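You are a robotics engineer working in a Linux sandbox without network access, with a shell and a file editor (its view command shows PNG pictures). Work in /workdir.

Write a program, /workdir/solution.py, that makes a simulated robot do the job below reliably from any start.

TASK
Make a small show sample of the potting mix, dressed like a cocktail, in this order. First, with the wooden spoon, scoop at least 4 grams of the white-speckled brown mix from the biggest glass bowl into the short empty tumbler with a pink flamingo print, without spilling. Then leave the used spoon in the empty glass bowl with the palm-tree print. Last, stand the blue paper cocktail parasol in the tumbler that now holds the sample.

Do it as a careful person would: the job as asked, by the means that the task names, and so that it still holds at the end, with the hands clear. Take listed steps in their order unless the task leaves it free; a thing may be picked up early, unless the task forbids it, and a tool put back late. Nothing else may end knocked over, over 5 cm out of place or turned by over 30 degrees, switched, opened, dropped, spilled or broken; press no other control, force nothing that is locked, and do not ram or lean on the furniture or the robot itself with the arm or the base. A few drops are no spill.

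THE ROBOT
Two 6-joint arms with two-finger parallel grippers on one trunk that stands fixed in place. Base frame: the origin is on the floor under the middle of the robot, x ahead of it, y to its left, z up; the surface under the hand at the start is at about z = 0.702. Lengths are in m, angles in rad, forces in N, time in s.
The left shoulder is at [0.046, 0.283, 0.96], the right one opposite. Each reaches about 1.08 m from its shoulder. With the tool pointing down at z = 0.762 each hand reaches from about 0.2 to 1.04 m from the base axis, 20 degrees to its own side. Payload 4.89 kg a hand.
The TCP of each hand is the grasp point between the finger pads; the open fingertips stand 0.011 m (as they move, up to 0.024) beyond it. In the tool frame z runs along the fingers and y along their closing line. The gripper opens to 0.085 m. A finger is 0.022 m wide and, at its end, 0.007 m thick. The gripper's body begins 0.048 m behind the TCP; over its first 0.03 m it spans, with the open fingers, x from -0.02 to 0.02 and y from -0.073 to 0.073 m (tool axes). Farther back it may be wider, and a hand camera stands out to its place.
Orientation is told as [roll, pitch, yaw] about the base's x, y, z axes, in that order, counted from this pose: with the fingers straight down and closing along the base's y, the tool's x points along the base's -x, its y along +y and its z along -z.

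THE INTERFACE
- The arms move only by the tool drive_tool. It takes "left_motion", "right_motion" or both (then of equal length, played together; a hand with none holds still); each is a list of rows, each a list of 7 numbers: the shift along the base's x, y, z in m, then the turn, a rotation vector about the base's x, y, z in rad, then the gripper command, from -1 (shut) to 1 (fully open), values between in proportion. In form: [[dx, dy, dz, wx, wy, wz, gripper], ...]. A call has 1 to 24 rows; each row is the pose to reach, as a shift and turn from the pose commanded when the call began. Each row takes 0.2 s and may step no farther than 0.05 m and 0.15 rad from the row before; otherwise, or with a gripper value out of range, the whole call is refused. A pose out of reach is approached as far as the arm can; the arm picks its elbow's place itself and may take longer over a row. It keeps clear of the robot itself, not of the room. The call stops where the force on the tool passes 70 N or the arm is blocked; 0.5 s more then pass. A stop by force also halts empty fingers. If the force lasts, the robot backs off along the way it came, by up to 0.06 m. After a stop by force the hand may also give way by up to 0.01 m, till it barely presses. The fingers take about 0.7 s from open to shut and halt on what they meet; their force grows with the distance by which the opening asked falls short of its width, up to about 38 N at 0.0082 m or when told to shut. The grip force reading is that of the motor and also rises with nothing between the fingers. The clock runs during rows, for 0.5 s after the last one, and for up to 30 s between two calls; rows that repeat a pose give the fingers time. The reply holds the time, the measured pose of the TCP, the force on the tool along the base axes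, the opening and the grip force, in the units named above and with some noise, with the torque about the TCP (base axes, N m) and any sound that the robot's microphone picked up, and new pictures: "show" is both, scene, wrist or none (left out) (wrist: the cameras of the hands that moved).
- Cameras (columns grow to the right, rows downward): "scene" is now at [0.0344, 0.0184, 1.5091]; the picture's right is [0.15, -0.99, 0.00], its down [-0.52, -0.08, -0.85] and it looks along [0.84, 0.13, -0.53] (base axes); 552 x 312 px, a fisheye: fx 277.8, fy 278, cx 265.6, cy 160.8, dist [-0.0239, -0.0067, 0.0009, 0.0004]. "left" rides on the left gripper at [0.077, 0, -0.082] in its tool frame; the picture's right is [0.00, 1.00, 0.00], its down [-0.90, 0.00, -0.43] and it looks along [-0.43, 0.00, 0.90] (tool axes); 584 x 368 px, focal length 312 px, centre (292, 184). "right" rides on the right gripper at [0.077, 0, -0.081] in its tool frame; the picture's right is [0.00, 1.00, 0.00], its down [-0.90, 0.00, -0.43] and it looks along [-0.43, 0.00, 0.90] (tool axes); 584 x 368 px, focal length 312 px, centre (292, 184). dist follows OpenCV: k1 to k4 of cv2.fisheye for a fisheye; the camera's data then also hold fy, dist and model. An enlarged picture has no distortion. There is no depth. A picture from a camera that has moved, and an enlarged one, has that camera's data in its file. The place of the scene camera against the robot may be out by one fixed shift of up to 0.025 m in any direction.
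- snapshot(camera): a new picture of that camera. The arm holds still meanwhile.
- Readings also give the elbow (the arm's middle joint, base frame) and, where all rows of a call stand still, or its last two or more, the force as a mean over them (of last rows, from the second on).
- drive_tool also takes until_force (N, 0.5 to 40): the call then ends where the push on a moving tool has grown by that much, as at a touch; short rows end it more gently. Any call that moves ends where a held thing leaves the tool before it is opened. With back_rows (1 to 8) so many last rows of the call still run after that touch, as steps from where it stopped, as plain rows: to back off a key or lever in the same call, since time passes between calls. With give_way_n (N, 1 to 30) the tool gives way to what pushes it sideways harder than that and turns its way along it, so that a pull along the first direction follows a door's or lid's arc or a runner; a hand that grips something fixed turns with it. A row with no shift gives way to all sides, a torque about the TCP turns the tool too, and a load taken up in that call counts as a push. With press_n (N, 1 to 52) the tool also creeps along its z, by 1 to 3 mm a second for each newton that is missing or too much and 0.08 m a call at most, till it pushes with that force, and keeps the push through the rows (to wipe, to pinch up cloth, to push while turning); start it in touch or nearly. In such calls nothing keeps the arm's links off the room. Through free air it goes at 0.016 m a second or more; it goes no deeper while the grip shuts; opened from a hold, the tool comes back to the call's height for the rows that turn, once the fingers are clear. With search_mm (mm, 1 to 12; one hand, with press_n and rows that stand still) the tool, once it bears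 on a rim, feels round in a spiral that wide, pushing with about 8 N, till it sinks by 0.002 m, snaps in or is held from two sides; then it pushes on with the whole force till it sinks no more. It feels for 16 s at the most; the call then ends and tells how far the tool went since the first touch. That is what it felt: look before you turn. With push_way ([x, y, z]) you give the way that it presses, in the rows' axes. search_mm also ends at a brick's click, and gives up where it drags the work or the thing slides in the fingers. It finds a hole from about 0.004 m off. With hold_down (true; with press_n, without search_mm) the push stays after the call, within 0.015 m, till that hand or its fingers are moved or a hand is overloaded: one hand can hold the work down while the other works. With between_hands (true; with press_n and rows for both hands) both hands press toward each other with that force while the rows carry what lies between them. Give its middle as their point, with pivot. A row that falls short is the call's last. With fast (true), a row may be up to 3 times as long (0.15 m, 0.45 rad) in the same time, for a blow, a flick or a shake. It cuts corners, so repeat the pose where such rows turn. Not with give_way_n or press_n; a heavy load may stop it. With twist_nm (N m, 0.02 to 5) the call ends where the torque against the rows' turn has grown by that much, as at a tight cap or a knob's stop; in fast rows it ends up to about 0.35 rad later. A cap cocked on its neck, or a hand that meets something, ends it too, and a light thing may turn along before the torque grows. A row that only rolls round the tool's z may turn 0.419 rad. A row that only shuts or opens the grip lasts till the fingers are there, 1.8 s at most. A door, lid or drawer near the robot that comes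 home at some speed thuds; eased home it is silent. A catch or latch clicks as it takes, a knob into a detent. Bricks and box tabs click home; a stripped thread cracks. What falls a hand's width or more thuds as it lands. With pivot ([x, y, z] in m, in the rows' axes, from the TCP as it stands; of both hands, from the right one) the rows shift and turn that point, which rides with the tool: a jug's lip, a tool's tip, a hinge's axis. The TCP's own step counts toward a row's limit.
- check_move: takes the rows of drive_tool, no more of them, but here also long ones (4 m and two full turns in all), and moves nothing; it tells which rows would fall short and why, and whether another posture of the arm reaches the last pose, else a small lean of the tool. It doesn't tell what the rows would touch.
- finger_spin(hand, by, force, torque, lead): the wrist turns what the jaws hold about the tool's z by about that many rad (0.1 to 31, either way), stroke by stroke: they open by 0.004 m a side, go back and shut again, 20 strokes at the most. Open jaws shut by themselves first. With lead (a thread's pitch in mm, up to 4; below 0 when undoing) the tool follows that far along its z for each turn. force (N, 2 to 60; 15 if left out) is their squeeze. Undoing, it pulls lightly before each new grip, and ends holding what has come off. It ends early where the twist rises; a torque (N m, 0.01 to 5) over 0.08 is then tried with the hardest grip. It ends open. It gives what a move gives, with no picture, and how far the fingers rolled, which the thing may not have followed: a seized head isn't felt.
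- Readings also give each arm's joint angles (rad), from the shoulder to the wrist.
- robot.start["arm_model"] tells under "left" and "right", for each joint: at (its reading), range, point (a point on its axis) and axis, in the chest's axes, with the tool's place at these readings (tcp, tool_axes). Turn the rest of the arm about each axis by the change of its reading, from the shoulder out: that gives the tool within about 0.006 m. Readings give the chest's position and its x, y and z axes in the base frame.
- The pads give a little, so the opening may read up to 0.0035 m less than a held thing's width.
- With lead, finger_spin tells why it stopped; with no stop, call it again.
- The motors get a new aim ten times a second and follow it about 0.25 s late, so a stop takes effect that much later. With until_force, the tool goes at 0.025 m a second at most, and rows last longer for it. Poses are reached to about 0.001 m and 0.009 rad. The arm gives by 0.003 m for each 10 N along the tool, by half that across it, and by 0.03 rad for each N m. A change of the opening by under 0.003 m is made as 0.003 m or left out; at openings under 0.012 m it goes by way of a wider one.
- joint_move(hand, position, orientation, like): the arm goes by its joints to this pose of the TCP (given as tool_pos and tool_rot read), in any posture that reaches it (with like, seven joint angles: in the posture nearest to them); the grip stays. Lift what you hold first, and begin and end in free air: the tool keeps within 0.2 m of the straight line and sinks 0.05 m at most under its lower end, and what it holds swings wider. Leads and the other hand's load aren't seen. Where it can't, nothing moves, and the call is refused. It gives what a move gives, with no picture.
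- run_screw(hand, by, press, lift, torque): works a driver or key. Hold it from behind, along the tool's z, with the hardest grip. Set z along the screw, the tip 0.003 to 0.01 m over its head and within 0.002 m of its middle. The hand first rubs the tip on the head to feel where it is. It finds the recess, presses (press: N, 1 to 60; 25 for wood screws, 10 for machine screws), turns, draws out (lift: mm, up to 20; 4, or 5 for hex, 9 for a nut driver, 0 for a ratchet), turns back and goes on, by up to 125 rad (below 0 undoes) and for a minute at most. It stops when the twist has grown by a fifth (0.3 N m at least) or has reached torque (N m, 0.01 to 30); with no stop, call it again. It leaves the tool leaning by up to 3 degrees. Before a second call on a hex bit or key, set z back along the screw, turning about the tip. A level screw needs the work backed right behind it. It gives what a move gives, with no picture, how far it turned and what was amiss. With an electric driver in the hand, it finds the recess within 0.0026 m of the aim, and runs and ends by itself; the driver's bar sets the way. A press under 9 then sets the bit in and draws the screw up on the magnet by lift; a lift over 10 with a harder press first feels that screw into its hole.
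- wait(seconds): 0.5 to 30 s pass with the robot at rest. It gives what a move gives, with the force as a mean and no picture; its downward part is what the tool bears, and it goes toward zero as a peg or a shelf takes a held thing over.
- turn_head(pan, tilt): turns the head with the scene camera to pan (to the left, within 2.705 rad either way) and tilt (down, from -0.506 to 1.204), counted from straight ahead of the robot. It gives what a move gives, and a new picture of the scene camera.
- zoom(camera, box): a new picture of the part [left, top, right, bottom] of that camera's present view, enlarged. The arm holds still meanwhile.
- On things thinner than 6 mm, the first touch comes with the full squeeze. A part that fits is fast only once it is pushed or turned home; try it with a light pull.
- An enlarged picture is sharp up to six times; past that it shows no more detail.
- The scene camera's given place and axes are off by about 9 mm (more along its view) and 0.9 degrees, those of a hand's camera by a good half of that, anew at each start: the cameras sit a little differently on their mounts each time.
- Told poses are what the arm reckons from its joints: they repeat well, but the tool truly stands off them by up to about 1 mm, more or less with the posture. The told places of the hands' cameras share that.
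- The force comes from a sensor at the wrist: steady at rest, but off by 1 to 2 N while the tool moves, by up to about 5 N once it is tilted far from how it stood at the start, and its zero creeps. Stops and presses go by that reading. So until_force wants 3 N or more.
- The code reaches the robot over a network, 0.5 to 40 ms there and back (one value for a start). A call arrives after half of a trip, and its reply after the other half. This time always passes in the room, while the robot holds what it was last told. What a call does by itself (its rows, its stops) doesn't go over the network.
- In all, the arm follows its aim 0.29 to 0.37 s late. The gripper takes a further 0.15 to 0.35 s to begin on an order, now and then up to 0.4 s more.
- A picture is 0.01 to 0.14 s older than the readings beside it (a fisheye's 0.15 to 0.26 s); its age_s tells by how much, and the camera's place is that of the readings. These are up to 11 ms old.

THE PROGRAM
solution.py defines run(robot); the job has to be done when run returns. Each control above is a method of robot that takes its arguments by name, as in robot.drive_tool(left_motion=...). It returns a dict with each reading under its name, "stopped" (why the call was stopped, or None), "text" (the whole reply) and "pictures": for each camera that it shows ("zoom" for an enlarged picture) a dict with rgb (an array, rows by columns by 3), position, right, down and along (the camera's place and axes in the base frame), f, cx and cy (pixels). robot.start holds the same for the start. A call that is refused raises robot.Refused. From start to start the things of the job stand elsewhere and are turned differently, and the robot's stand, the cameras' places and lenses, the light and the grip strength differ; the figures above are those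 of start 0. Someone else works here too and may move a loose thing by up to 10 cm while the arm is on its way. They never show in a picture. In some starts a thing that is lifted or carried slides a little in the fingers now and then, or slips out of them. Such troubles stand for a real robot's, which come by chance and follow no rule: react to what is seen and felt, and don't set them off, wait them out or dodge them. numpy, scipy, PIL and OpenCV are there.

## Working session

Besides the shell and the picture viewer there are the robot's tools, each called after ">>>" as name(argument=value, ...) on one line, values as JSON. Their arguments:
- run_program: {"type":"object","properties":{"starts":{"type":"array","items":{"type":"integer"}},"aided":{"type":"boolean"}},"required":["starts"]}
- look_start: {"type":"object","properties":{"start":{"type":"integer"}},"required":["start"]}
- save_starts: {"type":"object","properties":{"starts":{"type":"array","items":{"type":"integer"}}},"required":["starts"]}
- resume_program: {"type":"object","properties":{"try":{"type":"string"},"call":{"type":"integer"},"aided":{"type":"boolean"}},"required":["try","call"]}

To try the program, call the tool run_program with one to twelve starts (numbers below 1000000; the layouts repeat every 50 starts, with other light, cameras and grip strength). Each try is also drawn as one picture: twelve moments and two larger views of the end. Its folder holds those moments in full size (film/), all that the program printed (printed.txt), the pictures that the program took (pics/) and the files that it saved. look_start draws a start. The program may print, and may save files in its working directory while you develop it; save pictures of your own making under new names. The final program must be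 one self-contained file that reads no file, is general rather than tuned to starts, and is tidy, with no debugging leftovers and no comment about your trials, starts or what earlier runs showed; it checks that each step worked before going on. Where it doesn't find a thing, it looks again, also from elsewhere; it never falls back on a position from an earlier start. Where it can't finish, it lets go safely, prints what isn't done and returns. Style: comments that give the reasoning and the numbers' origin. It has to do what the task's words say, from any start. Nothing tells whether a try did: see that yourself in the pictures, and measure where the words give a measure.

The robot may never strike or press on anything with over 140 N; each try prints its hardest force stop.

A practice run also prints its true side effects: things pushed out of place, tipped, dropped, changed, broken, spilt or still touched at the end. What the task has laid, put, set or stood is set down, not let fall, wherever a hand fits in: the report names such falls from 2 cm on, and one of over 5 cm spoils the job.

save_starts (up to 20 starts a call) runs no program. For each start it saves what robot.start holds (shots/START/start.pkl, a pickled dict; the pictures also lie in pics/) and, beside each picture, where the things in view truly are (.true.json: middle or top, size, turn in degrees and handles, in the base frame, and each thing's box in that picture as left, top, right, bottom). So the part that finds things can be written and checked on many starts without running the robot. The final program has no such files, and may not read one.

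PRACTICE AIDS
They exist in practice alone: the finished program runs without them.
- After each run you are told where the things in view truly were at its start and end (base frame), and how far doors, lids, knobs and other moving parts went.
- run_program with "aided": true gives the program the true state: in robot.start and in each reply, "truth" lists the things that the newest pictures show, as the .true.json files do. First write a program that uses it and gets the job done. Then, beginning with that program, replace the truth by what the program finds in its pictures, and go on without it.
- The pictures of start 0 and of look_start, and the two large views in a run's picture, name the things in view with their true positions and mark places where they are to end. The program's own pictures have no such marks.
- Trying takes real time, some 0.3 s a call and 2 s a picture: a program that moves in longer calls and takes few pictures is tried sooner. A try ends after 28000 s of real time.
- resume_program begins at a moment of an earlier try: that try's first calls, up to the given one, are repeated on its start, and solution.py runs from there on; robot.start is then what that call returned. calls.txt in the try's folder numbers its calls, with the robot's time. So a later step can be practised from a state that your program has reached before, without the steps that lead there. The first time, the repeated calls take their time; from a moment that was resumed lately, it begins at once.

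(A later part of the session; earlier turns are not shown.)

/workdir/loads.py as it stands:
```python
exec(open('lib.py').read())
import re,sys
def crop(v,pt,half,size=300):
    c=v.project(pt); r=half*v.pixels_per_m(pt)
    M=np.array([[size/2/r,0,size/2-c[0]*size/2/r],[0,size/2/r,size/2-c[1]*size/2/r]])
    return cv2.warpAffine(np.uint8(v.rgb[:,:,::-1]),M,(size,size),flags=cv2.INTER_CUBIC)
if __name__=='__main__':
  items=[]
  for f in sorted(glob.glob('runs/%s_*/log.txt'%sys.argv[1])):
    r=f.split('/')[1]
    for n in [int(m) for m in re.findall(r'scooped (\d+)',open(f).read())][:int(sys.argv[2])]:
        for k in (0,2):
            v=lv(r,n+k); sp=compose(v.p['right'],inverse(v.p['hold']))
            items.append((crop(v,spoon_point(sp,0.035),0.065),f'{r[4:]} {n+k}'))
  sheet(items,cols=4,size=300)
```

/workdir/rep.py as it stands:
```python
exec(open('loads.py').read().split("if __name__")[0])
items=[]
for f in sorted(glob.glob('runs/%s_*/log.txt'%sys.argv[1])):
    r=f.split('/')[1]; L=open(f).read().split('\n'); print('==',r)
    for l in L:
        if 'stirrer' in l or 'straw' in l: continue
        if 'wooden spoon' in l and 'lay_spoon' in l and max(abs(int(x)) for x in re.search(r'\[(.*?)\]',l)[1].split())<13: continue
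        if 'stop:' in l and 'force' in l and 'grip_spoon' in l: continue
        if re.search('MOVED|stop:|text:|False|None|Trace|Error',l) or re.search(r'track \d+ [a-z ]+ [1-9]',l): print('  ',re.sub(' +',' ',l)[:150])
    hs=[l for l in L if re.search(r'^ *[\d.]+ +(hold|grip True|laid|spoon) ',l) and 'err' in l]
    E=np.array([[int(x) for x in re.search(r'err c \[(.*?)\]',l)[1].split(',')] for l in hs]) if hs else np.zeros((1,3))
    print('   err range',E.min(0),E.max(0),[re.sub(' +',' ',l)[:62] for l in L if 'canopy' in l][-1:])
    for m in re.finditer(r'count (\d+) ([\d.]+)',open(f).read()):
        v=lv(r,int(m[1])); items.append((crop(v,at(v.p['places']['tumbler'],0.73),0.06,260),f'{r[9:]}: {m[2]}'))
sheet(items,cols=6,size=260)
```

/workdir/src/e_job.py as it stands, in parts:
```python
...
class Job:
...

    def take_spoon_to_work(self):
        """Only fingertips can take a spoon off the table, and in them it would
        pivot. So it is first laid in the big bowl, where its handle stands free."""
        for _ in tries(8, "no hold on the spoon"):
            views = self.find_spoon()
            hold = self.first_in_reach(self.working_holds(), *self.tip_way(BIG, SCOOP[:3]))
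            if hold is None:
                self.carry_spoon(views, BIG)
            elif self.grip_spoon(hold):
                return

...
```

>>> run_program(starts=[48,98,148,43,93,44,94,95,46,96,41,91], aided=true)

```text
start 48: the program ran to its end; ended at 340 s after 402 calls; force stops 0; side effects: none; picture: runs/111_start48/film.png
truly, at the start (base frame, m): wooden spoon middle [0.514, -0.107, 0.71], turned -83.0 degrees; big palm-print bowl middle [0.9, -0.055, 0.758], turned -90.0 degrees; flamingo tumbler middle [0.405, -0.014, 0.745], turned 70.0 degrees; medium palm-print bowl middle [0.675, -0.125, 0.742], turned -85.0 degrees; paper cocktail parasol middle [0.921, 0.17, 0.83], turned -85.0 degrees; flour scoop middle [0.565, 0.18, 0.723], turned -86.0 degrees; potted climbing plant middle [0.79, -0.32, 0.815], turned -90.0 degrees; small nursery pot middle [0.595, -0.37, 0.744], turned -90.0 degrees; small flamingo bowl middle [0.71, 0.245, 0.738], turned -35.0 degrees; small palm-print bowl middle [0.725, 0.075, 0.738], turned -70.0 degrees; plain glass tumbler middle [0.615, 0.375, 0.745], turned -20.0 degrees; palm-print tumbler middle [0.74, 0.385, 0.745], turned 0.0 degrees; kitchen scale middle [0.635, -0.575, 0.711], turned -90.0 degrees; kitchen scale tare button middle [0.549, -0.63, 0.721], slid to -0.0 (shut 0.0, open 0.002); tall flamingo glass middle [0.929, 0.171, 0.782], turned -90.0 degrees
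truly, at the end (base frame, m): wooden spoon middle [0.602, -0.153, 0.789], turned 19.0 degrees; big palm-print bowl middle [0.9, -0.055, 0.758], turned -90.0 degrees; flamingo tumbler middle [0.405, -0.014, 0.745], turned 70.0 degrees; medium palm-print bowl middle [0.675, -0.125, 0.742], turned -85.0 degrees; paper cocktail parasol middle [0.384, -0.028, 0.76], turned -84.0 degrees; small nursery pot middle [0.595, -0.37, 0.744], turned -90.0 degrees; plain glass tumbler middle [0.615, 0.375, 0.745], turned -20.0 degrees
truly, parts that move: kitchen scale tare button slides from 0 (shut) to 2 (open) mm: -0 at the start, -0 to -0 on the way, -0 at the end; left table drawer slides from 0 (shut) to 300 (open) mm: 0 at the start, 0 to 0 on the way, 0 at the end
count 11.6
count 18.2
Done.

start 98: the program ran to its end; ended at 253 s after 321 calls; force stops 0; side effects: none; picture: runs/111_start98/film.png
truly, at the start (base frame, m): wooden spoon middle [0.514, -0.107, 0.71], turned -83.0 degrees; big palm-print bowl middle [0.9, -0.056, 0.758], turned -90.0 degrees; flamingo tumbler middle [0.405, -0.014, 0.745], turned 70.0 degrees; medium palm-print bowl middle [0.675, -0.125, 0.742], turned -85.0 degrees; paper cocktail parasol middle [0.921, 0.169, 0.83], turned -85.0 degrees; small nursery pot middle [0.595, -0.37, 0.744], turned -90.0 degrees; potted climbing plant middle [0.79, -0.32, 0.815], turned -90.0 degrees; flour scoop middle [0.565, 0.18, 0.723], turned -86.0 degrees; plain glass tumbler middle [0.615, 0.375, 0.745], turned -20.0 degrees; small flamingo bowl middle [0.71, 0.245, 0.738], turned -35.0 degrees; small palm-print bowl middle [0.725, 0.075, 0.738], turned -70.0 degrees; kitchen scale middle [0.635, -0.575, 0.711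], turned -90.0 degrees; palm-print tumbler middle [0.74, 0.385, 0.745], turned 0.0 degrees
truly, at the end (base frame, m): wooden spoon middle [0.601, -0.151, 0.789], turned 19.0 degrees; big palm-print bowl middle [0.9, -0.056, 0.758], turned -90.0 degrees; flamingo tumbler middle [0.405, -0.014, 0.745], turned 70.0 degrees; medium palm-print bowl middle [0.675, -0.125, 0.742], turned -85.0 degrees; paper cocktail parasol middle [0.384, -0.028, 0.76], turned -87.0 degrees; small nursery pot middle [0.595, -0.37, 0.744], turned -90.0 degrees; plain glass tumbler middle [0.615, 0.375, 0.745], turned -20.0 degrees
truly, parts that move: kitchen scale tare button slides from 0 (shut) to 2 (open) mm: -0 at the start, -0 to -0 on the way, -0 at the end; left table drawer slides from 0 (shut) to 300 (open) mm: 0 at the start, 0 to 0 on the way, 0 at the end; pull-out reading board slides from 0 (shut) to 150 (open) mm: 150 at the start, 150 to 150 on the way, 150 at the end
count 16.8
Done.

start 148: the program ran to its end; ended at 246 s after 321 calls; force stops 0; side effects: none; picture: runs/111_start148/film.png
truly, at the start (base frame, m): wooden spoon middle [0.514, -0.107, 0.71], turned -83.0 degrees; big palm-print bowl middle [0.9, -0.056, 0.758], turned -90.0 degrees; flamingo tumbler middle [0.405, -0.014, 0.745], turned 70.0 degrees; medium palm-print bowl middle [0.675, -0.125, 0.742], turned -85.0 degrees; paper cocktail parasol middle [0.921, 0.169, 0.83], turned -85.0 degrees; potted climbing plant middle [0.79, -0.32, 0.815], turned -90.0 degrees; small nursery pot middle [0.595, -0.37, 0.744], turned -90.0 degrees; flour scoop middle [0.565, 0.18, 0.723], turned -86.0 degrees; small flamingo bowl middle [0.71, 0.245, 0.738], turned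 -35.0 degrees; small palm-print bowl middle [0.725, 0.075, 0.738], turned -70.0 degrees; plain glass tumbler middle [0.615, 0.375, 0.745], turned -20.0 degrees; palm-print tumbler middle [0.74, 0.385, 0.745], turned 0.0 degrees; kitchen scale middle [0.635, -0.575, 0.711], turned -90.0 degrees
truly, at the end (base frame, m): wooden spoon middle [0.601, -0.15, 0.789], turned 19.0 degrees; big palm-print bowl middle [0.9, -0.056, 0.758], turned -90.0 degrees; flamingo tumbler middle [0.405, -0.014, 0.745], turned 70.0 degrees; medium palm-print bowl middle [0.675, -0.125, 0.742], turned -85.0 degrees; paper cocktail parasol middle [0.384, -0.027, 0.76], turned -84.0 degrees; small nursery pot middle [0.595, -0.37, 0.744], turned -90.0 degrees; plain glass tumbler middle [0.615, 0.375, 0.745], turned -20.0 degrees
truly, parts that move: kitchen scale tare button slides from 0 (shut) to 2 (open) mm: -0 at the start, -0 to -0 on the way, -0 at the end; left table drawer slides from 0 (shut) to 300 (open) mm: 0 at the start, 0 to 0 on the way, 0 at the end; pull-out reading board slides from 0 (shut) to 150 (open) mm: 150 at the start, 150 to 150 on the way, 150 at the end
count 13.9
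Done.

start 43: the program ran to its end; ended at 390 s after 478 calls; force stops 0; side effects: none; picture: runs/111_start43/film.png
truly, at the start (base frame, m): wooden spoon middle [0.529, -0.148, 0.71], turned -87.0 degrees; big palm-print bowl middle [0.95, -0.056, 0.758], turned -90.0 degrees; flamingo tumbler middle [0.434, 0.029, 0.745], turned -26.0 degrees; medium palm-print bowl middle [0.725, -0.125, 0.742], turned -85.0 degrees; paper cocktail parasol middle [0.971, 0.169, 0.83], turned -85.0 degrees; small nursery pot middle [0.645, -0.37, 0.744], turned -90.0 degrees; potted climbing plant middle [0.84, -0.32, 0.815], turned -90.0 degrees; flour scoop middle [0.615, 0.18, 0.723], turned -86.0 degrees; plain glass tumbler middle [0.665, 0.375, 0.745], turned -20.0 degrees; small flamingo bowl middle [0.76, 0.245, 0.738], turned -35.0 degrees; kitchen scale middle [0.685, -0.575, 0.711], turned -90.0 degrees; small palm-print bowl middle [0.775, 0.075, 0.738], turned -70.0 degrees
truly, at the end (base frame, m): wooden spoon middle [0.65, -0.148, 0.789], turned 18.0 degrees; big palm-print bowl middle [0.95, -0.056, 0.758], turned -90.0 degrees; flamingo tumbler middle [0.434, 0.029, 0.745], turned -26.0 degrees; medium palm-print bowl middle [0.725, -0.125, 0.742], turned -85.0 degrees; paper cocktail parasol middle [0.415, 0.016, 0.759], turned -84.0 degrees
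truly, parts that move: left table drawer slides from 0 (shut) to 300 (open) mm: 0 at the start, 0 to 0 on the way, 0 at the end; pull-out reading board slides from 0 (shut) to 150 (open) mm: 150 at the start, 150 to 150 on the way, 150 at the end
count 0.0
count 11.5
count 21.2
Done.

start 93: the program ran to its end; ended at 253 s after 340 calls; force stops 0; side effects: none; picture: runs/111_start93/film.png
truly, at the start (base frame, m): wooden spoon middle [0.529, -0.148, 0.71], turned -87.0 degrees; big palm-print bowl middle [0.95, -0.056, 0.758], turned -90.0 degrees; flamingo tumbler middle [0.434, 0.029, 0.745], turned -26.0 degrees; medium palm-print bowl middle [0.725, -0.125, 0.742], turned -85.0 degrees; paper cocktail parasol middle [0.971, 0.169, 0.83], turned -85.0 degrees; flour scoop middle [0.615, 0.18, 0.723], turned -86.0 degrees; plain glass tumbler middle [0.665, 0.375, 0.745], turned -20.0 degrees; small flamingo bowl middle [0.76, 0.245, 0.738], turned -35.0 degrees; small nursery pot middle [0.645, -0.37, 0.744], turned -90.0 degrees; potted climbing plant middle [0.84, -0.32, 0.815], turned -90.0 degrees; palm-print tumbler middle [0.79, 0.385, 0.745], turned 0.0 degrees; small palm-print bowl middle [0.775, 0.075, 0.738], turned -70.0 degrees
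truly, at the end (base frame, m): wooden spoon middle [0.651, -0.148, 0.789], turned 18.0 degrees; big palm-print bowl middle [0.95, -0.056, 0.758], turned -90.0 degrees; flamingo tumbler middle [0.434, 0.029, 0.745], turned -26.0 degrees; medium palm-print bowl middle [0.725, -0.125, 0.742], turned -85.0 degrees; paper cocktail parasol middle [0.412, 0.017, 0.76], turned -83.0 degrees
truly, parts that move: left table drawer slides from 0 (shut) to 300 (open) mm: 0 at the start, 0 to 0 on the way, 0 at the end; pull-out reading board slides from 0 (shut) to 150 (open) mm: 150 at the start, 150 to 150 on the way, 150 at the end
count 12.7
Done.

start 44: the program ran to its end; ended at 363 s after 401 calls; force stops 0; side effects: none; picture: runs/111_start44/film.png
truly, at the start (base frame, m): wooden spoon middle [0.496, -0.135, 0.71], turned -90.0 degrees; big palm-print bowl middle [0.85, -0.056, 0.758], turned -90.0 degrees; flamingo tumbler middle [0.293, 0.003, 0.745], turned -4.0 degrees; medium palm-print bowl middle [0.625, -0.125, 0.742], turned -85.0 degrees; paper cocktail parasol middle [0.871, 0.169, 0.83], turned -85.0 degrees; potted climbing plant middle [0.74, -0.32, 0.815], turned -90.0 degrees; small flamingo bowl middle [0.66, 0.245, 0.738], turned -35.0 degrees; palm-print tumbler middle [0.69, 0.385, 0.745], turned 0.0 degrees; plain glass tumbler middle [0.565, 0.375, 0.745], turned -20.0 degrees; flamingo stirrer middle [0.888, 0.179, 0.808], turned -89.0 degrees; potted tradescantia middle [0.859, 0.309, 0.863], turned -90.0 degrees; small nursery pot middle [0.545, -0.37, 0.744], turned -90.0 degrees; spotted paper straw middle [0.892, 0.165, 0.825], turned -88.0 degrees; tall flamingo glass middle [0.879, 0.17, 0.782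], turned -90.0 degrees; flour scoop middle [0.515, 0.18, 0.723], turned -86.0 degrees; small palm-print bowl middle [0.675, 0.075, 0.738], turned -70.0 degrees
truly, at the end (base frame, m): wooden spoon middle [0.551, -0.152, 0.789], turned 20.0 degrees; big palm-print bowl middle [0.85, -0.056, 0.758], turned -90.0 degrees; flamingo tumbler middle [0.293, 0.003, 0.745], turned -4.0 degrees; medium palm-print bowl middle [0.625, -0.125, 0.742], turned -85.0 degrees; paper cocktail parasol middle [0.272, -0.012, 0.76], turned -85.0 degrees; small nursery pot middle [0.545, -0.37, 0.744], turned -90.0 degrees; plain glass tumbler middle [0.565, 0.375, 0.745], turned -20.0 degrees; kitchen scale tare button middle [0.499, -0.63, 0.721], slid to -0.0 (shut 0.0, open 0.002)
truly, parts that move: left table drawer slides from 0 (shut) to 300 (open) mm: 0 at the start, 0 to 0 on the way, 0 at the end; pull-out reading board slides from 0 (shut) to 150 (open) mm: 150 at the start, 150 to 150 on the way, 150 at the end; kitchen scale tare button slides from 0 (shut) to 2 (open) mm: -0 at the start, -0 to -0 on the way, -0 at the end
count 12.0
count 20.6
Done.

start 94: the program ran to its end; ended at 424 s after 490 calls; force stops 0; side effects: none; picture: runs/111_start94/film.png
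truly, at the start (base frame, m): wooden spoon middle [0.496, -0.135, 0.71], turned -90.0 degrees; big palm-print bowl middle [0.85, -0.056, 0.758], turned -90.0 degrees; flamingo tumbler middle [0.293, 0.003, 0.745], turned -4.0 degrees; medium palm-print bowl middle [0.625, -0.125, 0.742], turned -85.0 degrees; paper cocktail parasol middle [0.871, 0.169, 0.83], turned -85.0 degrees; potted climbing plant middle [0.74, -0.32, 0.815], turned -90.0 degrees; flour scoop middle [0.515, 0.18, 0.723], turned -86.0 degrees; plain glass tumbler middle [0.565, 0.375, 0.745], turned -20.0 degrees; small flamingo bowl middle [0.66, 0.245, 0.738], turned -35.0 degrees; small nursery pot middle [0.545, -0.37, 0.744], turned -90.0 degrees; palm-print tumbler middle [0.69, 0.385, 0.745], turned 0.0 degrees; small palm-print bowl middle [0.675, 0.075, 0.738], turned -70.0 degrees
truly, at the end (base frame, m): wooden spoon middle [0.552, -0.153, 0.789], turned 20.0 degrees; big palm-print bowl middle [0.85, -0.056, 0.758], turned -90.0 degrees; flamingo tumbler middle [0.293, 0.003, 0.745], turned -4.0 degrees; medium palm-print bowl middle [0.625, -0.125, 0.742], turned -85.0 degrees; paper cocktail parasol middle [0.272, -0.012, 0.76], turned -84.0 degrees; small nursery pot middle [0.545, -0.37, 0.744], turned -90.0 degrees; plain glass tumbler middle [0.565, 0.375, 0.745], turned -20.0 degrees; kitchen scale tare button middle [0.499, -0.63, 0.721], slid to -0.0 (shut 0.0, open 0.002)
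truly, parts that move: kitchen scale tare button slides from 0 (shut) to 2 (open) mm: -0 at the start, -0 to -0 on the way, -0 at the end; left table drawer slides from 0 (shut) to 300 (open) mm: 0 at the start, 0 to 0 on the way, 0 at the end; pull-out reading board slides from 0 (shut) to 150 (open) mm: 150 at the start, 150 to 150 on the way, 150 at the end
count 0.0
count 9.2
count 16.8
Done.

start 95: the program ran to its end; ended at 256 s after 322 calls; force stops 0; side effects: none; picture: runs/111_start95/film.png
truly, at the start (base frame, m): wooden spoon middle [0.468, -0.045, 0.71], turned -106.0 degrees; big palm-print bowl middle [0.9, -0.006, 0.758], turned -90.0 degrees; flamingo tumbler middle [0.329, 0.011, 0.745], turned 3.0 degrees; medium palm-print bowl middle [0.675, -0.075, 0.742], turned -85.0 degrees; paper cocktail parasol middle [0.921, 0.219, 0.83], turned -85.0 degrees; potted climbing plant middle [0.79, -0.27, 0.815], turned -90.0 degrees; small nursery pot middle [0.595, -0.32, 0.744], turned -90.0 degrees; small flamingo bowl middle [0.71, 0.295, 0.738], turned -35.0 degrees; flour scoop middle [0.565, 0.23, 0.723], turned -86.0 degrees; plain glass tumbler middle [0.615, 0.425, 0.745], turned -20.0 degrees; small palm-print bowl middle [0.725, 0.125, 0.738], turned -70.0 degrees; flamingo stirrer middle [0.938, 0.229, 0.808], turned -89.0 degrees; palm-print tumbler middle [0.74, 0.435, 0.745], turned 0.0 degrees; spotted paper straw middle [0.942, 0.215, 0.825], turned -88.0 degrees; flamingo tumbler middle [0.979, -0.16, 0.745], turned -90.0 degrees; kitchen scale middle [0.635, -0.525, 0.711], turned -90.0 degrees
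truly, at the end (base frame, m): wooden spoon middle [0.604, -0.106, 0.788], turned 23.0 degrees; big palm-print bowl middle [0.9, -0.006, 0.758], turned -90.0 degrees; flamingo tumbler middle [0.329, 0.011, 0.745], turned 3.0 degrees; medium palm-print bowl middle [0.675, -0.075, 0.742], turned -85.0 degrees; paper cocktail parasol middle [0.309, -0.002, 0.759], turned -84.0 degrees; plain glass tumbler middle [0.615, 0.425, 0.745], turned -20.0 degrees; small nursery pot middle [0.595, -0.32, 0.744], turned -90.0 degrees; kitchen scale tare button middle [0.549, -0.58, 0.721], slid to -0.0 (shut 0.0, open 0.002)
truly, parts that move: kitchen scale tare button slides from 0 (shut) to 2 (open) mm: -0 at the start, -0 to -0 on the way, -0 at the end; left table drawer slides from 0 (shut) to 300 (open) mm: 0 at the start, 0 to 0 on the way, 0 at the end; right table drawer slides from 0 (shut) to 300 (open) mm: 0 at the start, 0 to 0 on the way, 0 at the end; pull-out reading board slides from 0 (shut) to 150 (open) mm: 150 at the start, 150 to 150 on the way, 150 at the end
count 16.7
Done.

start 46: the program ran to its end; ended at 591 s after 730 calls; force stops 0; side effects: none; picture: runs/111_start46/film.png
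truly, at the start (base frame, m): wooden spoon middle [0.545, -0.115, 0.71], turned 88.0 degrees; big palm-print bowl middle [0.954, -0.027, 0.758], turned 177.0 degrees; flamingo tumbler middle [0.409, 0.018, 0.745], turned 74.0 degrees; medium palm-print bowl middle [0.675, -0.125, 0.742], turned -85.0 degrees; paper cocktail parasol middle [0.921, 0.169, 0.83], turned -85.0 degrees; small flamingo bowl middle [0.71, 0.245, 0.738], turned -35.0 degrees; plain glass tumbler middle [0.615, 0.375, 0.745], turned -20.0 degrees; flour scoop middle [0.565, 0.18, 0.723], turned -86.0 degrees; palm-print tumbler middle [0.74, 0.385, 0.745], turned 0.0 degrees; small palm-print bowl middle [0.725, 0.075, 0.738], turned -70.0 degrees; flamingo stirrer middle [0.938, 0.179, 0.808], turned -89.0 degrees; spotted paper straw middle [0.942, 0.165, 0.825], turned -88.0 degrees; potted tradescantia middle [0.909, 0.308, 0.863], turned -90.0 degrees; small nursery pot middle [0.595, -0.37, 0.744], turned -90.0 degrees; tall flamingo glass middle [0.929, 0.17, 0.782], turned -90.0 degrees; potted climbing plant middle [0.79, -0.32, 0.815], turned -90.0 degrees
truly, at the end (base frame, m): wooden spoon middle [0.7, -0.15, 0.789], turned 17.0 degrees; big palm-print bowl middle [0.954, -0.027, 0.758], turned 177.0 degrees; flamingo tumbler middle [0.409, 0.018, 0.745], turned 74.0 degrees; medium palm-print bowl middle [0.775, -0.128, 0.742], turned -81.0 degrees; paper cocktail parasol middle [0.388, 0.006, 0.759], turned -85.0 degrees; small nursery pot middle [0.595, -0.37, 0.744], turned -90.0 degrees; plain glass tumbler middle [0.615, 0.375, 0.745], turned -20.0 degrees
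truly, parts that move: kitchen scale tare button slides from 0 (shut) to 2 (open) mm: -0 at the start, -0 to -0 on the way, -0 at the end; left table drawer slides from 0 (shut) to 300 (open) mm: 0 at the start, 0 to 0 on the way, 0 at the end; right table drawer slides from 0 (shut) to 300 (open) mm: 0 at the start, 0 to 0 on the way, 0 at the end; pull-out reading board slides from 0 (shut) to 150 (open) mm: 150 at the start, 150 to 150 on the way, 150 at the end
count 0.0
count 0.0
count 0.0
count 8.5
count 11.9
count 16.9
Done.

start 96: the program ran to its end; ended at 282 s after 405 calls; force stops 0; side effects: none; picture: runs/111_start96/film.png
truly, at the start (base frame, m): wooden spoon middle [0.545, -0.115, 0.71], turned 88.0 degrees; big palm-print bowl middle [0.954, -0.027, 0.758], turned 177.0 degrees; flamingo tumbler middle [0.409, 0.018, 0.745], turned 74.0 degrees; medium palm-print bowl middle [0.675, -0.125, 0.742], turned -85.0 degrees; paper cocktail parasol middle [0.921, 0.169, 0.83], turned -85.0 degrees; flour scoop middle [0.565, 0.18, 0.723], turned -86.0 degrees; small flamingo bowl middle [0.71, 0.245, 0.738], turned -35.0 degrees; plain glass tumbler middle [0.615, 0.375, 0.745], turned -20.0 degrees; small palm-print bowl middle [0.725, 0.075, 0.738], turned -70.0 degrees; small nursery pot middle [0.595, -0.37, 0.744], turned -90.0 degrees; palm-print tumbler middle [0.74, 0.385, 0.745], turned 0.0 degrees; potted climbing plant middle [0.79, -0.32, 0.815], turned -90.0 degrees
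truly, at the end (base frame, m): wooden spoon middle [0.698, -0.142, 0.788], turned 17.0 degrees; big palm-print bowl middle [0.954, -0.027, 0.758], turned 177.0 degrees; flamingo tumbler middle [0.409, 0.018, 0.745], turned 74.0 degrees; medium palm-print bowl middle [0.772, -0.122, 0.742], turned -84.0 degrees; paper cocktail parasol middle [0.386, 0.007, 0.76], turned -88.0 degrees; small nursery pot middle [0.595, -0.37, 0.744], turned -90.0 degrees; plain glass tumbler middle [0.615, 0.375, 0.745], turned -20.0 degrees
truly, parts that move: kitchen scale tare button slides from 0 (shut) to 2 (open) mm: -0 at the start, -0 to -0 on the way, -0 at the end; left table drawer slides from 0 (shut) to 300 (open) mm: 0 at the start, 0 to 0 on the way, 0 at the end; right table drawer slides from 0 (shut) to 300 (open) mm: 0 at the start, 0 to 0 on the way, 0 at the end; pull-out reading board slides from 0 (shut) to 150 (open) mm: 150 at the start, 150 to 150 on the way, 150 at the end
count 13.2
Done.

start 41: the program ran to its end; ended at 393 s after 510 calls; force stops 0; side effects: none; picture: runs/111_start41/film.png
truly, at the start (base frame, m): wooden spoon middle [0.545, -0.115, 0.71], turned 88.0 degrees; big palm-print bowl middle [0.9, -0.056, 0.758], turned -90.0 degrees; flamingo tumbler middle [0.448, 0.054, 0.745], turned -19.0 degrees; medium palm-print bowl middle [0.675, -0.125, 0.742], turned -85.0 degrees; paper cocktail parasol middle [0.921, 0.169, 0.83], turned -85.0 degrees; potted climbing plant middle [0.79, -0.32, 0.815], turned -90.0 degrees; small nursery pot middle [0.595, -0.37, 0.744], turned -90.0 degrees; flour scoop middle [0.565, 0.18, 0.723], turned -86.0 degrees; small flamingo bowl middle [0.71, 0.245, 0.738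], turned -35.0 degrees; plain glass tumbler middle [0.615, 0.375, 0.745], turned -20.0 degrees; small palm-print bowl middle [0.725, 0.075, 0.738], turned -70.0 degrees; kitchen scale middle [0.635, -0.575, 0.711], turned -90.0 degrees
truly, at the end (base frame, m): wooden spoon middle [0.602, -0.152, 0.789], turned 19.0 degrees; big palm-print bowl middle [0.9, -0.056, 0.758], turned -90.0 degrees; flamingo tumbler middle [0.448, 0.054, 0.745], turned -19.0 degrees; medium palm-print bowl middle [0.675, -0.125, 0.742], turned -85.0 degrees; paper cocktail parasol middle [0.427, 0.043, 0.759], turned 11.0 degrees; small nursery pot middle [0.595, -0.37, 0.744], turned -90.0 degrees; plain glass tumbler middle [0.615, 0.375, 0.745], turned -20.0 degrees
truly, parts that move: kitchen scale tare button slides from 0 (shut) to 2 (open) mm: -0 at the start, -0 to -0 on the way, -0 at the end; left table drawer slides from 0 (shut) to 300 (open) mm: 0 at the start, 0 to 0 on the way, 0 at the end; right table drawer slides from 0 (shut) to 300 (open) mm: 0 at the start, 0 to 0 on the way, 0 at the end; pull-out reading board slides from 0 (shut) to 150 (open) mm: 150 at the start, 150 to 150 on the way, 150 at the end
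count 0.1
count 12.7
Done.

start 91: the program ran to its end; ended at 346 s after 401 calls; force stops 0; side effects: none; picture: runs/111_start91/film.png
truly, at the start (base frame, m): wooden spoon middle [0.545, -0.115, 0.71], turned 88.0 degrees; big palm-print bowl middle [0.9, -0.056, 0.758], turned -90.0 degrees; flamingo tumbler middle [0.448, 0.054, 0.745], turned -19.0 degrees; medium palm-print bowl middle [0.675, -0.125, 0.742], turned -85.0 degrees; paper cocktail parasol middle [0.921, 0.169, 0.83], turned -85.0 degrees; plain glass tumbler middle [0.615, 0.375, 0.745], turned -20.0 degrees; palm-print tumbler middle [0.74, 0.385, 0.745], turned 0.0 degrees; small flamingo bowl middle [0.71, 0.245, 0.738], turned -35.0 degrees; small nursery pot middle [0.595, -0.37, 0.744], turned -90.0 degrees; potted climbing plant middle [0.79, -0.32, 0.815], turned -90.0 degrees; flour scoop middle [0.565, 0.18, 0.723], turned -86.0 degrees; potted tradescantia middle [0.909, 0.308, 0.863], turned -90.0 degrees; flamingo stirrer middle [0.938, 0.179, 0.808], turned -89.0 degrees; spotted paper straw middle [0.942, 0.165, 0.825], turned -88.0 degrees; small palm-print bowl middle [0.725, 0.075, 0.738], turned -70.0 degrees; tall flamingo glass middle [0.929, 0.17, 0.782], turned -90.0 degrees
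truly, at the end (base frame, m): wooden spoon middle [0.601, -0.152, 0.789], turned 19.0 degrees; big palm-print bowl middle [0.9, -0.056, 0.758], turned -90.0 degrees; flamingo tumbler middle [0.448, 0.054, 0.745], turned -19.0 degrees; medium palm-print bowl middle [0.675, -0.125, 0.742], turned -85.0 degrees; paper cocktail parasol middle [0.426, 0.041, 0.76], turned -88.0 degrees; small nursery pot middle [0.595, -0.37, 0.744], turned -90.0 degrees; plain glass tumbler middle [0.615, 0.375, 0.745], turned -20.0 degrees
truly, parts that move: kitchen scale tare button slides from 0 (shut) to 2 (open) mm: -0 at the start, -0 to -0 on the way, -0 at the end; left table drawer slides from 0 (shut) to 300 (open) mm: 0 at the start, 0 to 0 on the way, 0 at the end; right table drawer slides from 0 (shut) to 300 (open) mm: 0 at the start, 0 to 0 on the way, 0 at the end; pull-out reading board slides from 0 (shut) to 150 (open) mm: 150 at the start, 150 to 150 on the way, 150 at the end
count 10.7
count 15.1
Done.
```

```bash
cd /workdir && python3 rep.py 111 | grep -v 'None q\|force .*lay_spoon\|force stand_parasol>set_parasol\|thud\|err range' | sed 's/fill_tumbler>//; s/take_spoon_to_work/tstw/' | cut -c1-120
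```

```text
== 111_start148
    73.3 text: OUT OF REACH carry_spoon>g>lay_spoon>put>move
    73.3 text: OUT OF REACH carry_spoon>g>lay_spoon>put>move
== 111_start41
    57.4 stop: stopped in row 5 (right hand): the held tstw>carry_spoon
   274.4 stop: stopped in row 14 (left hand): the held stand_parasol>set_parasol>close_in
   307.7 easiest 1 None
   307.7 parasol set -150.0 False
   319.1 * MOVED paper cocktail parasol [ 4 3 -7] tilt 70 stand_parasol>lay_parasol
   342.1 stop: stopped in row 6 (left hand): the held t stand_parasol>take_parasol
== 111_start43
    57.9 stop: stopped in row 6 (right hand): the held tstw>carry_spoon
== 111_start44
== 111_start46
    46.2 * MOVED medium palm-print bowl [44 -2 0] tilt 0 tstw>carry_spoon>grip_spoon>close_in
    46.2 * MOVED medium palm-print bowl [3 0 0] tilt 0 tstw>carry_spoon>grip_spoon>close_in>spoon_lies_still
    46.2 * MOVED medium palm-print bowl [14 0 0] tilt 0 tstw>carry_spoon>grip_spoon>close_in
    47.4 * MOVED medium palm-print bowl [39 -1 0] tilt 0 tstw>carry_spoon>grip_spoon>close_in
    47.4 track 12 empty bowl 99 q 0.56 [-2 0]
    47.4 still 12 False
    48.5 grip False [-260 18] 0.0 [0 0] -0.0 0.0275
    80.0 stop: stopped in row 9 (right hand): the held tstw>carry_spoon
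   123.0 stop: stopped in row 5 (right hand): the held tstw>carry_spoon
   167.5 stop: stopped in row 7 (right hand): the held tstw>carry_spoon
== 111_start48
== 111_start91
== 111_start93
   233.3 track 59 tumbler 4 q 0.49 [1 2]
== 111_start94
    50.1 * MOVED wooden spoon [ 52 -10 0] tilt 11 tstw>carry_spoon>grip_spoon>close_in
    50.1 still 14 False
    52.1 grip False [-260 18] 0.0 [0 0] -0.0 0.0288
    83.8 stop: stopped in row 4 (right hand): the held tstw>carry_spoon
   148.3 * MOVED wooden spoon [ 2 0 -32] tilt 19 tstw>carry_spoon>lay_spoon
== 111_start95
== 111_start96
    46.5 * MOVED medium palm-print bowl [68 2 0] tilt 0 tstw>carry_spoon>grip_spoon>close_in
    46.5 * MOVED medium palm-print bowl [2 0 0] tilt 0 tstw>carry_spoon>grip_spoon>close_in>spoon_lies_still
    46.5 track 12 empty bowl 61 q 0.59 [-9 3]
    46.5 still 12 False
    46.5 * MOVED medium palm-print bowl [27 1 0] tilt 0 tstw>carry_spoon>grip_spoon>close_in
    47.7 grip False [-243 20] 10.0 [0 0] -0.0 0.0281
    66.0 track 15 empty bowl 36 q 0.55 [0 3]
    66.0 still 15 False
    66.0 grip False [-223 20] 10.0 [0 0] -0.0 0.0284
== 111_start98
    76.1 text: OUT OF REACH carry_spoon>g>lay_spoon>put>move
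    76.1 text: OUT OF REACH carry_spoon>g>lay_spoon>put>move
```

```bash
cd /workdir && for s in 46 41 43 94; do echo == $s; awk '$1<200' runs/111_start$s/log.txt | grep 'grip \|held\|hold \|spoon \|laid' | grep -v "MOVED\|force" | sed 's/  */ /g; s/fill_tumbler>take_spoon_to_work>//' | cut -c1-140 | head -16; done
```

```text
== 46
 36.8 spoon 8 [549 35 708] [88. 0.] q 0.57 err c [-1, -2, 0] h [-1, -1, 0]
 48.5 grip False [-260 18] 0.0 [0 0] -0.0 0.0275
 58.2 spoon 13 [548 35 708] [88. 0.] q 0.60 err c [-1, -2, 0] h [-1, -1, 0]
 76.6 grip True [-260 18] 0.0 [-260 18] 0.0 0.0123 err c [-1, -2, -2] h [0, 0, -2]
 80.0 stop: stopped in row 9 (right hand): the held carry_spoon
101.6 spoon 25 [543 4 708] [90.3 0. ] q 0.58 err c [0, -2, 0] h [0, -2, 0]
120.4 grip True [-260 18] 0.0 [-260 18] 0.0 0.0123 err c [0, 0, -1] h [0, 0, -1]
123.0 stop: stopped in row 5 (right hand): the held carry_spoon
145.5 spoon 37 [541 3 708] [90. 0.] q 0.56 err c [-1, -2, 0] h [-1, -1, 0]
164.5 grip True [-213 20] 10.0 [-213 20] 10.0 0.0123 err c [-1, -2, -1] h [-1, -1, -1]
167.5 stop: stopped in row 7 (right hand): the held carry_spoon
189.3 spoon 49 [539 -8 708] [90.5 0. ] q 0.55 err c [-1, -1, 0] h [0, -1, 0]
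== 41
 36.4 spoon 8 [551 35 708] [88.3 0. ] q 0.58 err c [-1, 1, 0] h [-1, 2, 0]
 54.9 grip True [-250 18] 0.0 [-250 18] 0.0 0.0122 err c [-1, 0, -2] h [-1, 0, -2]
 57.4 stop: stopped in row 5 (right hand): the held carry_spoon
 79.4 spoon 20 [550 33 708] [88.7 0. ] q 0.56 err c [-1, 1, 0] h [0, 1, 0]
 97.9 grip True [-250 18] 0.0 [-250 18] 0.0 0.0122 err c [-1, 0, -2] h [0, 0, -2]
101.4 hold 28 [-250 18] 2.0 q 0.40 err c [0, -1, -2] h [1, 0, -1]
109.2 hold 29 [-251 18] 5.8 q 0.30 err c [0, 0, -1] h [1, 0, 0]
117.0 laid big bowl 20.0 err c [1, -2, -1] h [2, 0, 0]
120.8 spoon 31 [953 -39 762] [19.6 19.2] q 0.50 err c [1, -1, 0] h [2, 0, 2]
132.3 grip True [-145 6] 36.0 [-145 6] 36.0 0.0112 err c [2, 0, 0] h [2, 0, 1]
138.8 hold 39 [-147 6] 36.5 q 0.35 err c [0, -1, -1] h [0, 0, 1]
167.1 hold 42 [-139 6] 37.4 q 0.27 err c [-2, -1, -2] h [-1, 0, -1]
168.2 hold 43 [-138 6] 37.4 q 0.29 err c [-1, 0, -2] h [0, 0, -1]
193.9 hold 44 [-129 7] 34.9 q 0.30 err c [0, 0, -3] h [1, 0, -3]
== 43
 36.6 spoon 8 [ 536 -295 708] [-86.8 0. ] q 0.51 err c [2, 1, 0] h [3, 1, 0]
 55.2 grip True [-250 18] 0.0 [-250 18] 0.0 0.0124 err c [2, 0, -2] h [3, 0, -2]
 57.9 stop: stopped in row 6 (right hand): the held carry_spoon
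 79.8 spoon 20 [ 535 -286 708] [-87.8 0. ] q 0.53 err c [3, 0, 0] h [3, 0, 0]
 98.6 grip True [-250 18] 0.0 [-250 18] 0.0 0.0124 err c [3, 0, -2] h [3, 0, -2]
102.1 hold 28 [-252 18] 0.5 q 0.44 err c [1, 0, -1] h [2, 0, -1]
112.2 hold 29 [-252 18] 1.2 q 0.39 err c [1, 0, -2] h [2, -1, -1]
120.4 laid big bowl 19.7 err c [2, -1, -2] h [2, -1, -2]
124.6 spoon 31 [1004 -35 760] [19.3 19.1] q 0.51 err c [0, -1, 1] h [0, -1, 3]
135.9 grip True [-145 6] 36.0 [-145 6] 36.0 0.0108 err c [0, -1, 0] h [1, 0, 2]
142.4 hold 39 [-146 6] 36.6 q 0.37 err c [-2, 0, -1] h [-1, 0, 1]
170.8 hold 42 [-147 6] 38.7 q 0.30 err c [-3, 0, -2] h [-3, 0, -1]
171.9 hold 43 [-147 6] 38.6 q 0.36 err c [-3, 0, -2] h [-3, 0, -2]
197.5 hold 44 [-141 6] 36.9 q 0.32 err c [-1, 0, -2] h [0, 0, -1]
== 94
 36.7 spoon 8 [ 496 -282 708] [-89.9 0. ] q 0.51 err c [2, 1, 0] h [3, 1, 0]
 52.1 grip False [-260 18] 0.0 [0 0] -0.0 0.0288
 62.0 spoon 15 [ 547 -292 708] [-90.5 0. ] q 0.46 err c [2, 1, 0] h [2, 1, 0]
 81.2 grip True [-267 20] 20.0 [-267 20] 20.0 0.0124 err c [2, 0, -1] h [2, 1, -1]
 83.8 stop: stopped in row 4 (right hand): the held carry_spoon
107.5 spoon 27 [ 530 -291 708] [-91. 0.] q 0.50 err c [2, 0, 0] h [2, 0, 0]
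126.3 grip True [-267 20] 20.0 [-267 20] 20.0 0.0124 err c [2, 0, -2] h [2, 0, -1]
129.9 hold 35 [-268 20] 21.9 q 0.39 err c [2, 0, -2] h [3, 0, -1]
140.5 hold 36 [-278 10] 61.7 q 0.25 err c [-2, -2, 35] h [2, -1, 15]
149.7 laid big bowl 20.1 err c [14, -2, 0] h [13, -1, -1]
154.2 spoon 38 [913 -29 756] [21.1 19.4] q 0.47 err c [-2, -2, 2] h [-1, -1, 2]
166.1 grip True [-145 6] 36.0 [-145 6] 36.0 0.0109 err c [-1, 0, 1] h [-1, 0, 2]
172.6 hold 46 [-145 6] 35.9 q 0.31 err c [-2, -1, 2] h [-1, -1, 2]
```

```bash
cd /workdir; ls; cat mk.sh; wc -l src/*; cp -r src src_bak18 2>/dev/null; ls src_bak18
```

```text
base.py
ed.py
ex1.py
ex10.py
ex10h.py
ex11.py
ex12.py
ex13.py
ex14.py
ex2.py
ex3.py
ex4.py
ex5.py
ex6.py
ex7.py
ex8.py
ex8h.py
ex9.py
exp_drop.py
exp_drop2.py
exp_drop3.py
exp_drop4.py
exp_drop5.py
exp_drop6.py
exp_edge.py
exp_fin.py
exp_h.py
exp_jam.py
exp_knob.py
exp_knob2.py
exp_lie.py
exp_mass.py
exp_nat.py
exp_nat2.py
exp_par.py
exp_par2.py
exp_probe.py
exp_rec.py
exp_res.py
exp_rise.py
exp_swing.py
exp_swing2.py
final_v1.py
final_v2.py
final_v3.py
final_v4.py
fl.py
kin.py
lib.py
loads.py
mk.sh
mont.py
p1.py
p2.py
p3.py
p4.py
p5.py
p6.py
p7.py
pics
pp.py
rep.py
runs
shots
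sm.py
solution.py
src
src_bak1
src_bak10
src_bak11
src_bak12
src_bak13
src_bak14
src_bak15
src_bak16
src_bak17
src_bak2
src_bak3
src_bak4
src_bak5
src_bak6
src_bak7
src_bak8
src_bak9
start0
t.py
t10.py
t11.py
t12.py
t13.py
t14.py
t15.py
t16.py
t17.py
t18.py
t19.py
t2.py
t20.py
t21.py
t22.py
t23.py
t24.py
t25.py
t26.py
t27.py
t28.py
t29.py
t3.py
t30.pkl
t30.py
t31.py
t32.py
t33.py
t34.py
t35.py
t36.py
t37.pkl
t37.py
t38.pkl
t38.py
t39.py
t4.py
t40.py
t41.pkl
t41.py
t42.py
t43.py
t44.py
t45.py
t46.py
t47.py
t48.py
t49.py
t5.py
t50.py
t51.py
t6.py
t7.py
t8.py
t9.py
tab.py
tail_survey.txt
view
#!/bin/sh
# ./mk.sh  -> dev build ; ./mk.sh final -> final build
if [ "$1" = final ]; then cat src/[a-y]_*.py > solution.py; else cat src/*_*.py > solution.py; fi
python3 -c "import ast;ast.parse(open('solution.py').read())" && wc -l solution.py
  152 src/a_head.py
  166 src/b_view.py
  343 src/c_things.py
  277 src/d_robot.py
  660 src/e_job.py
   85 src/z_dev.py
 1683 total
a_head.py
b_view.py
c_things.py
d_robot.py
e_job.py
z_dev.py
```

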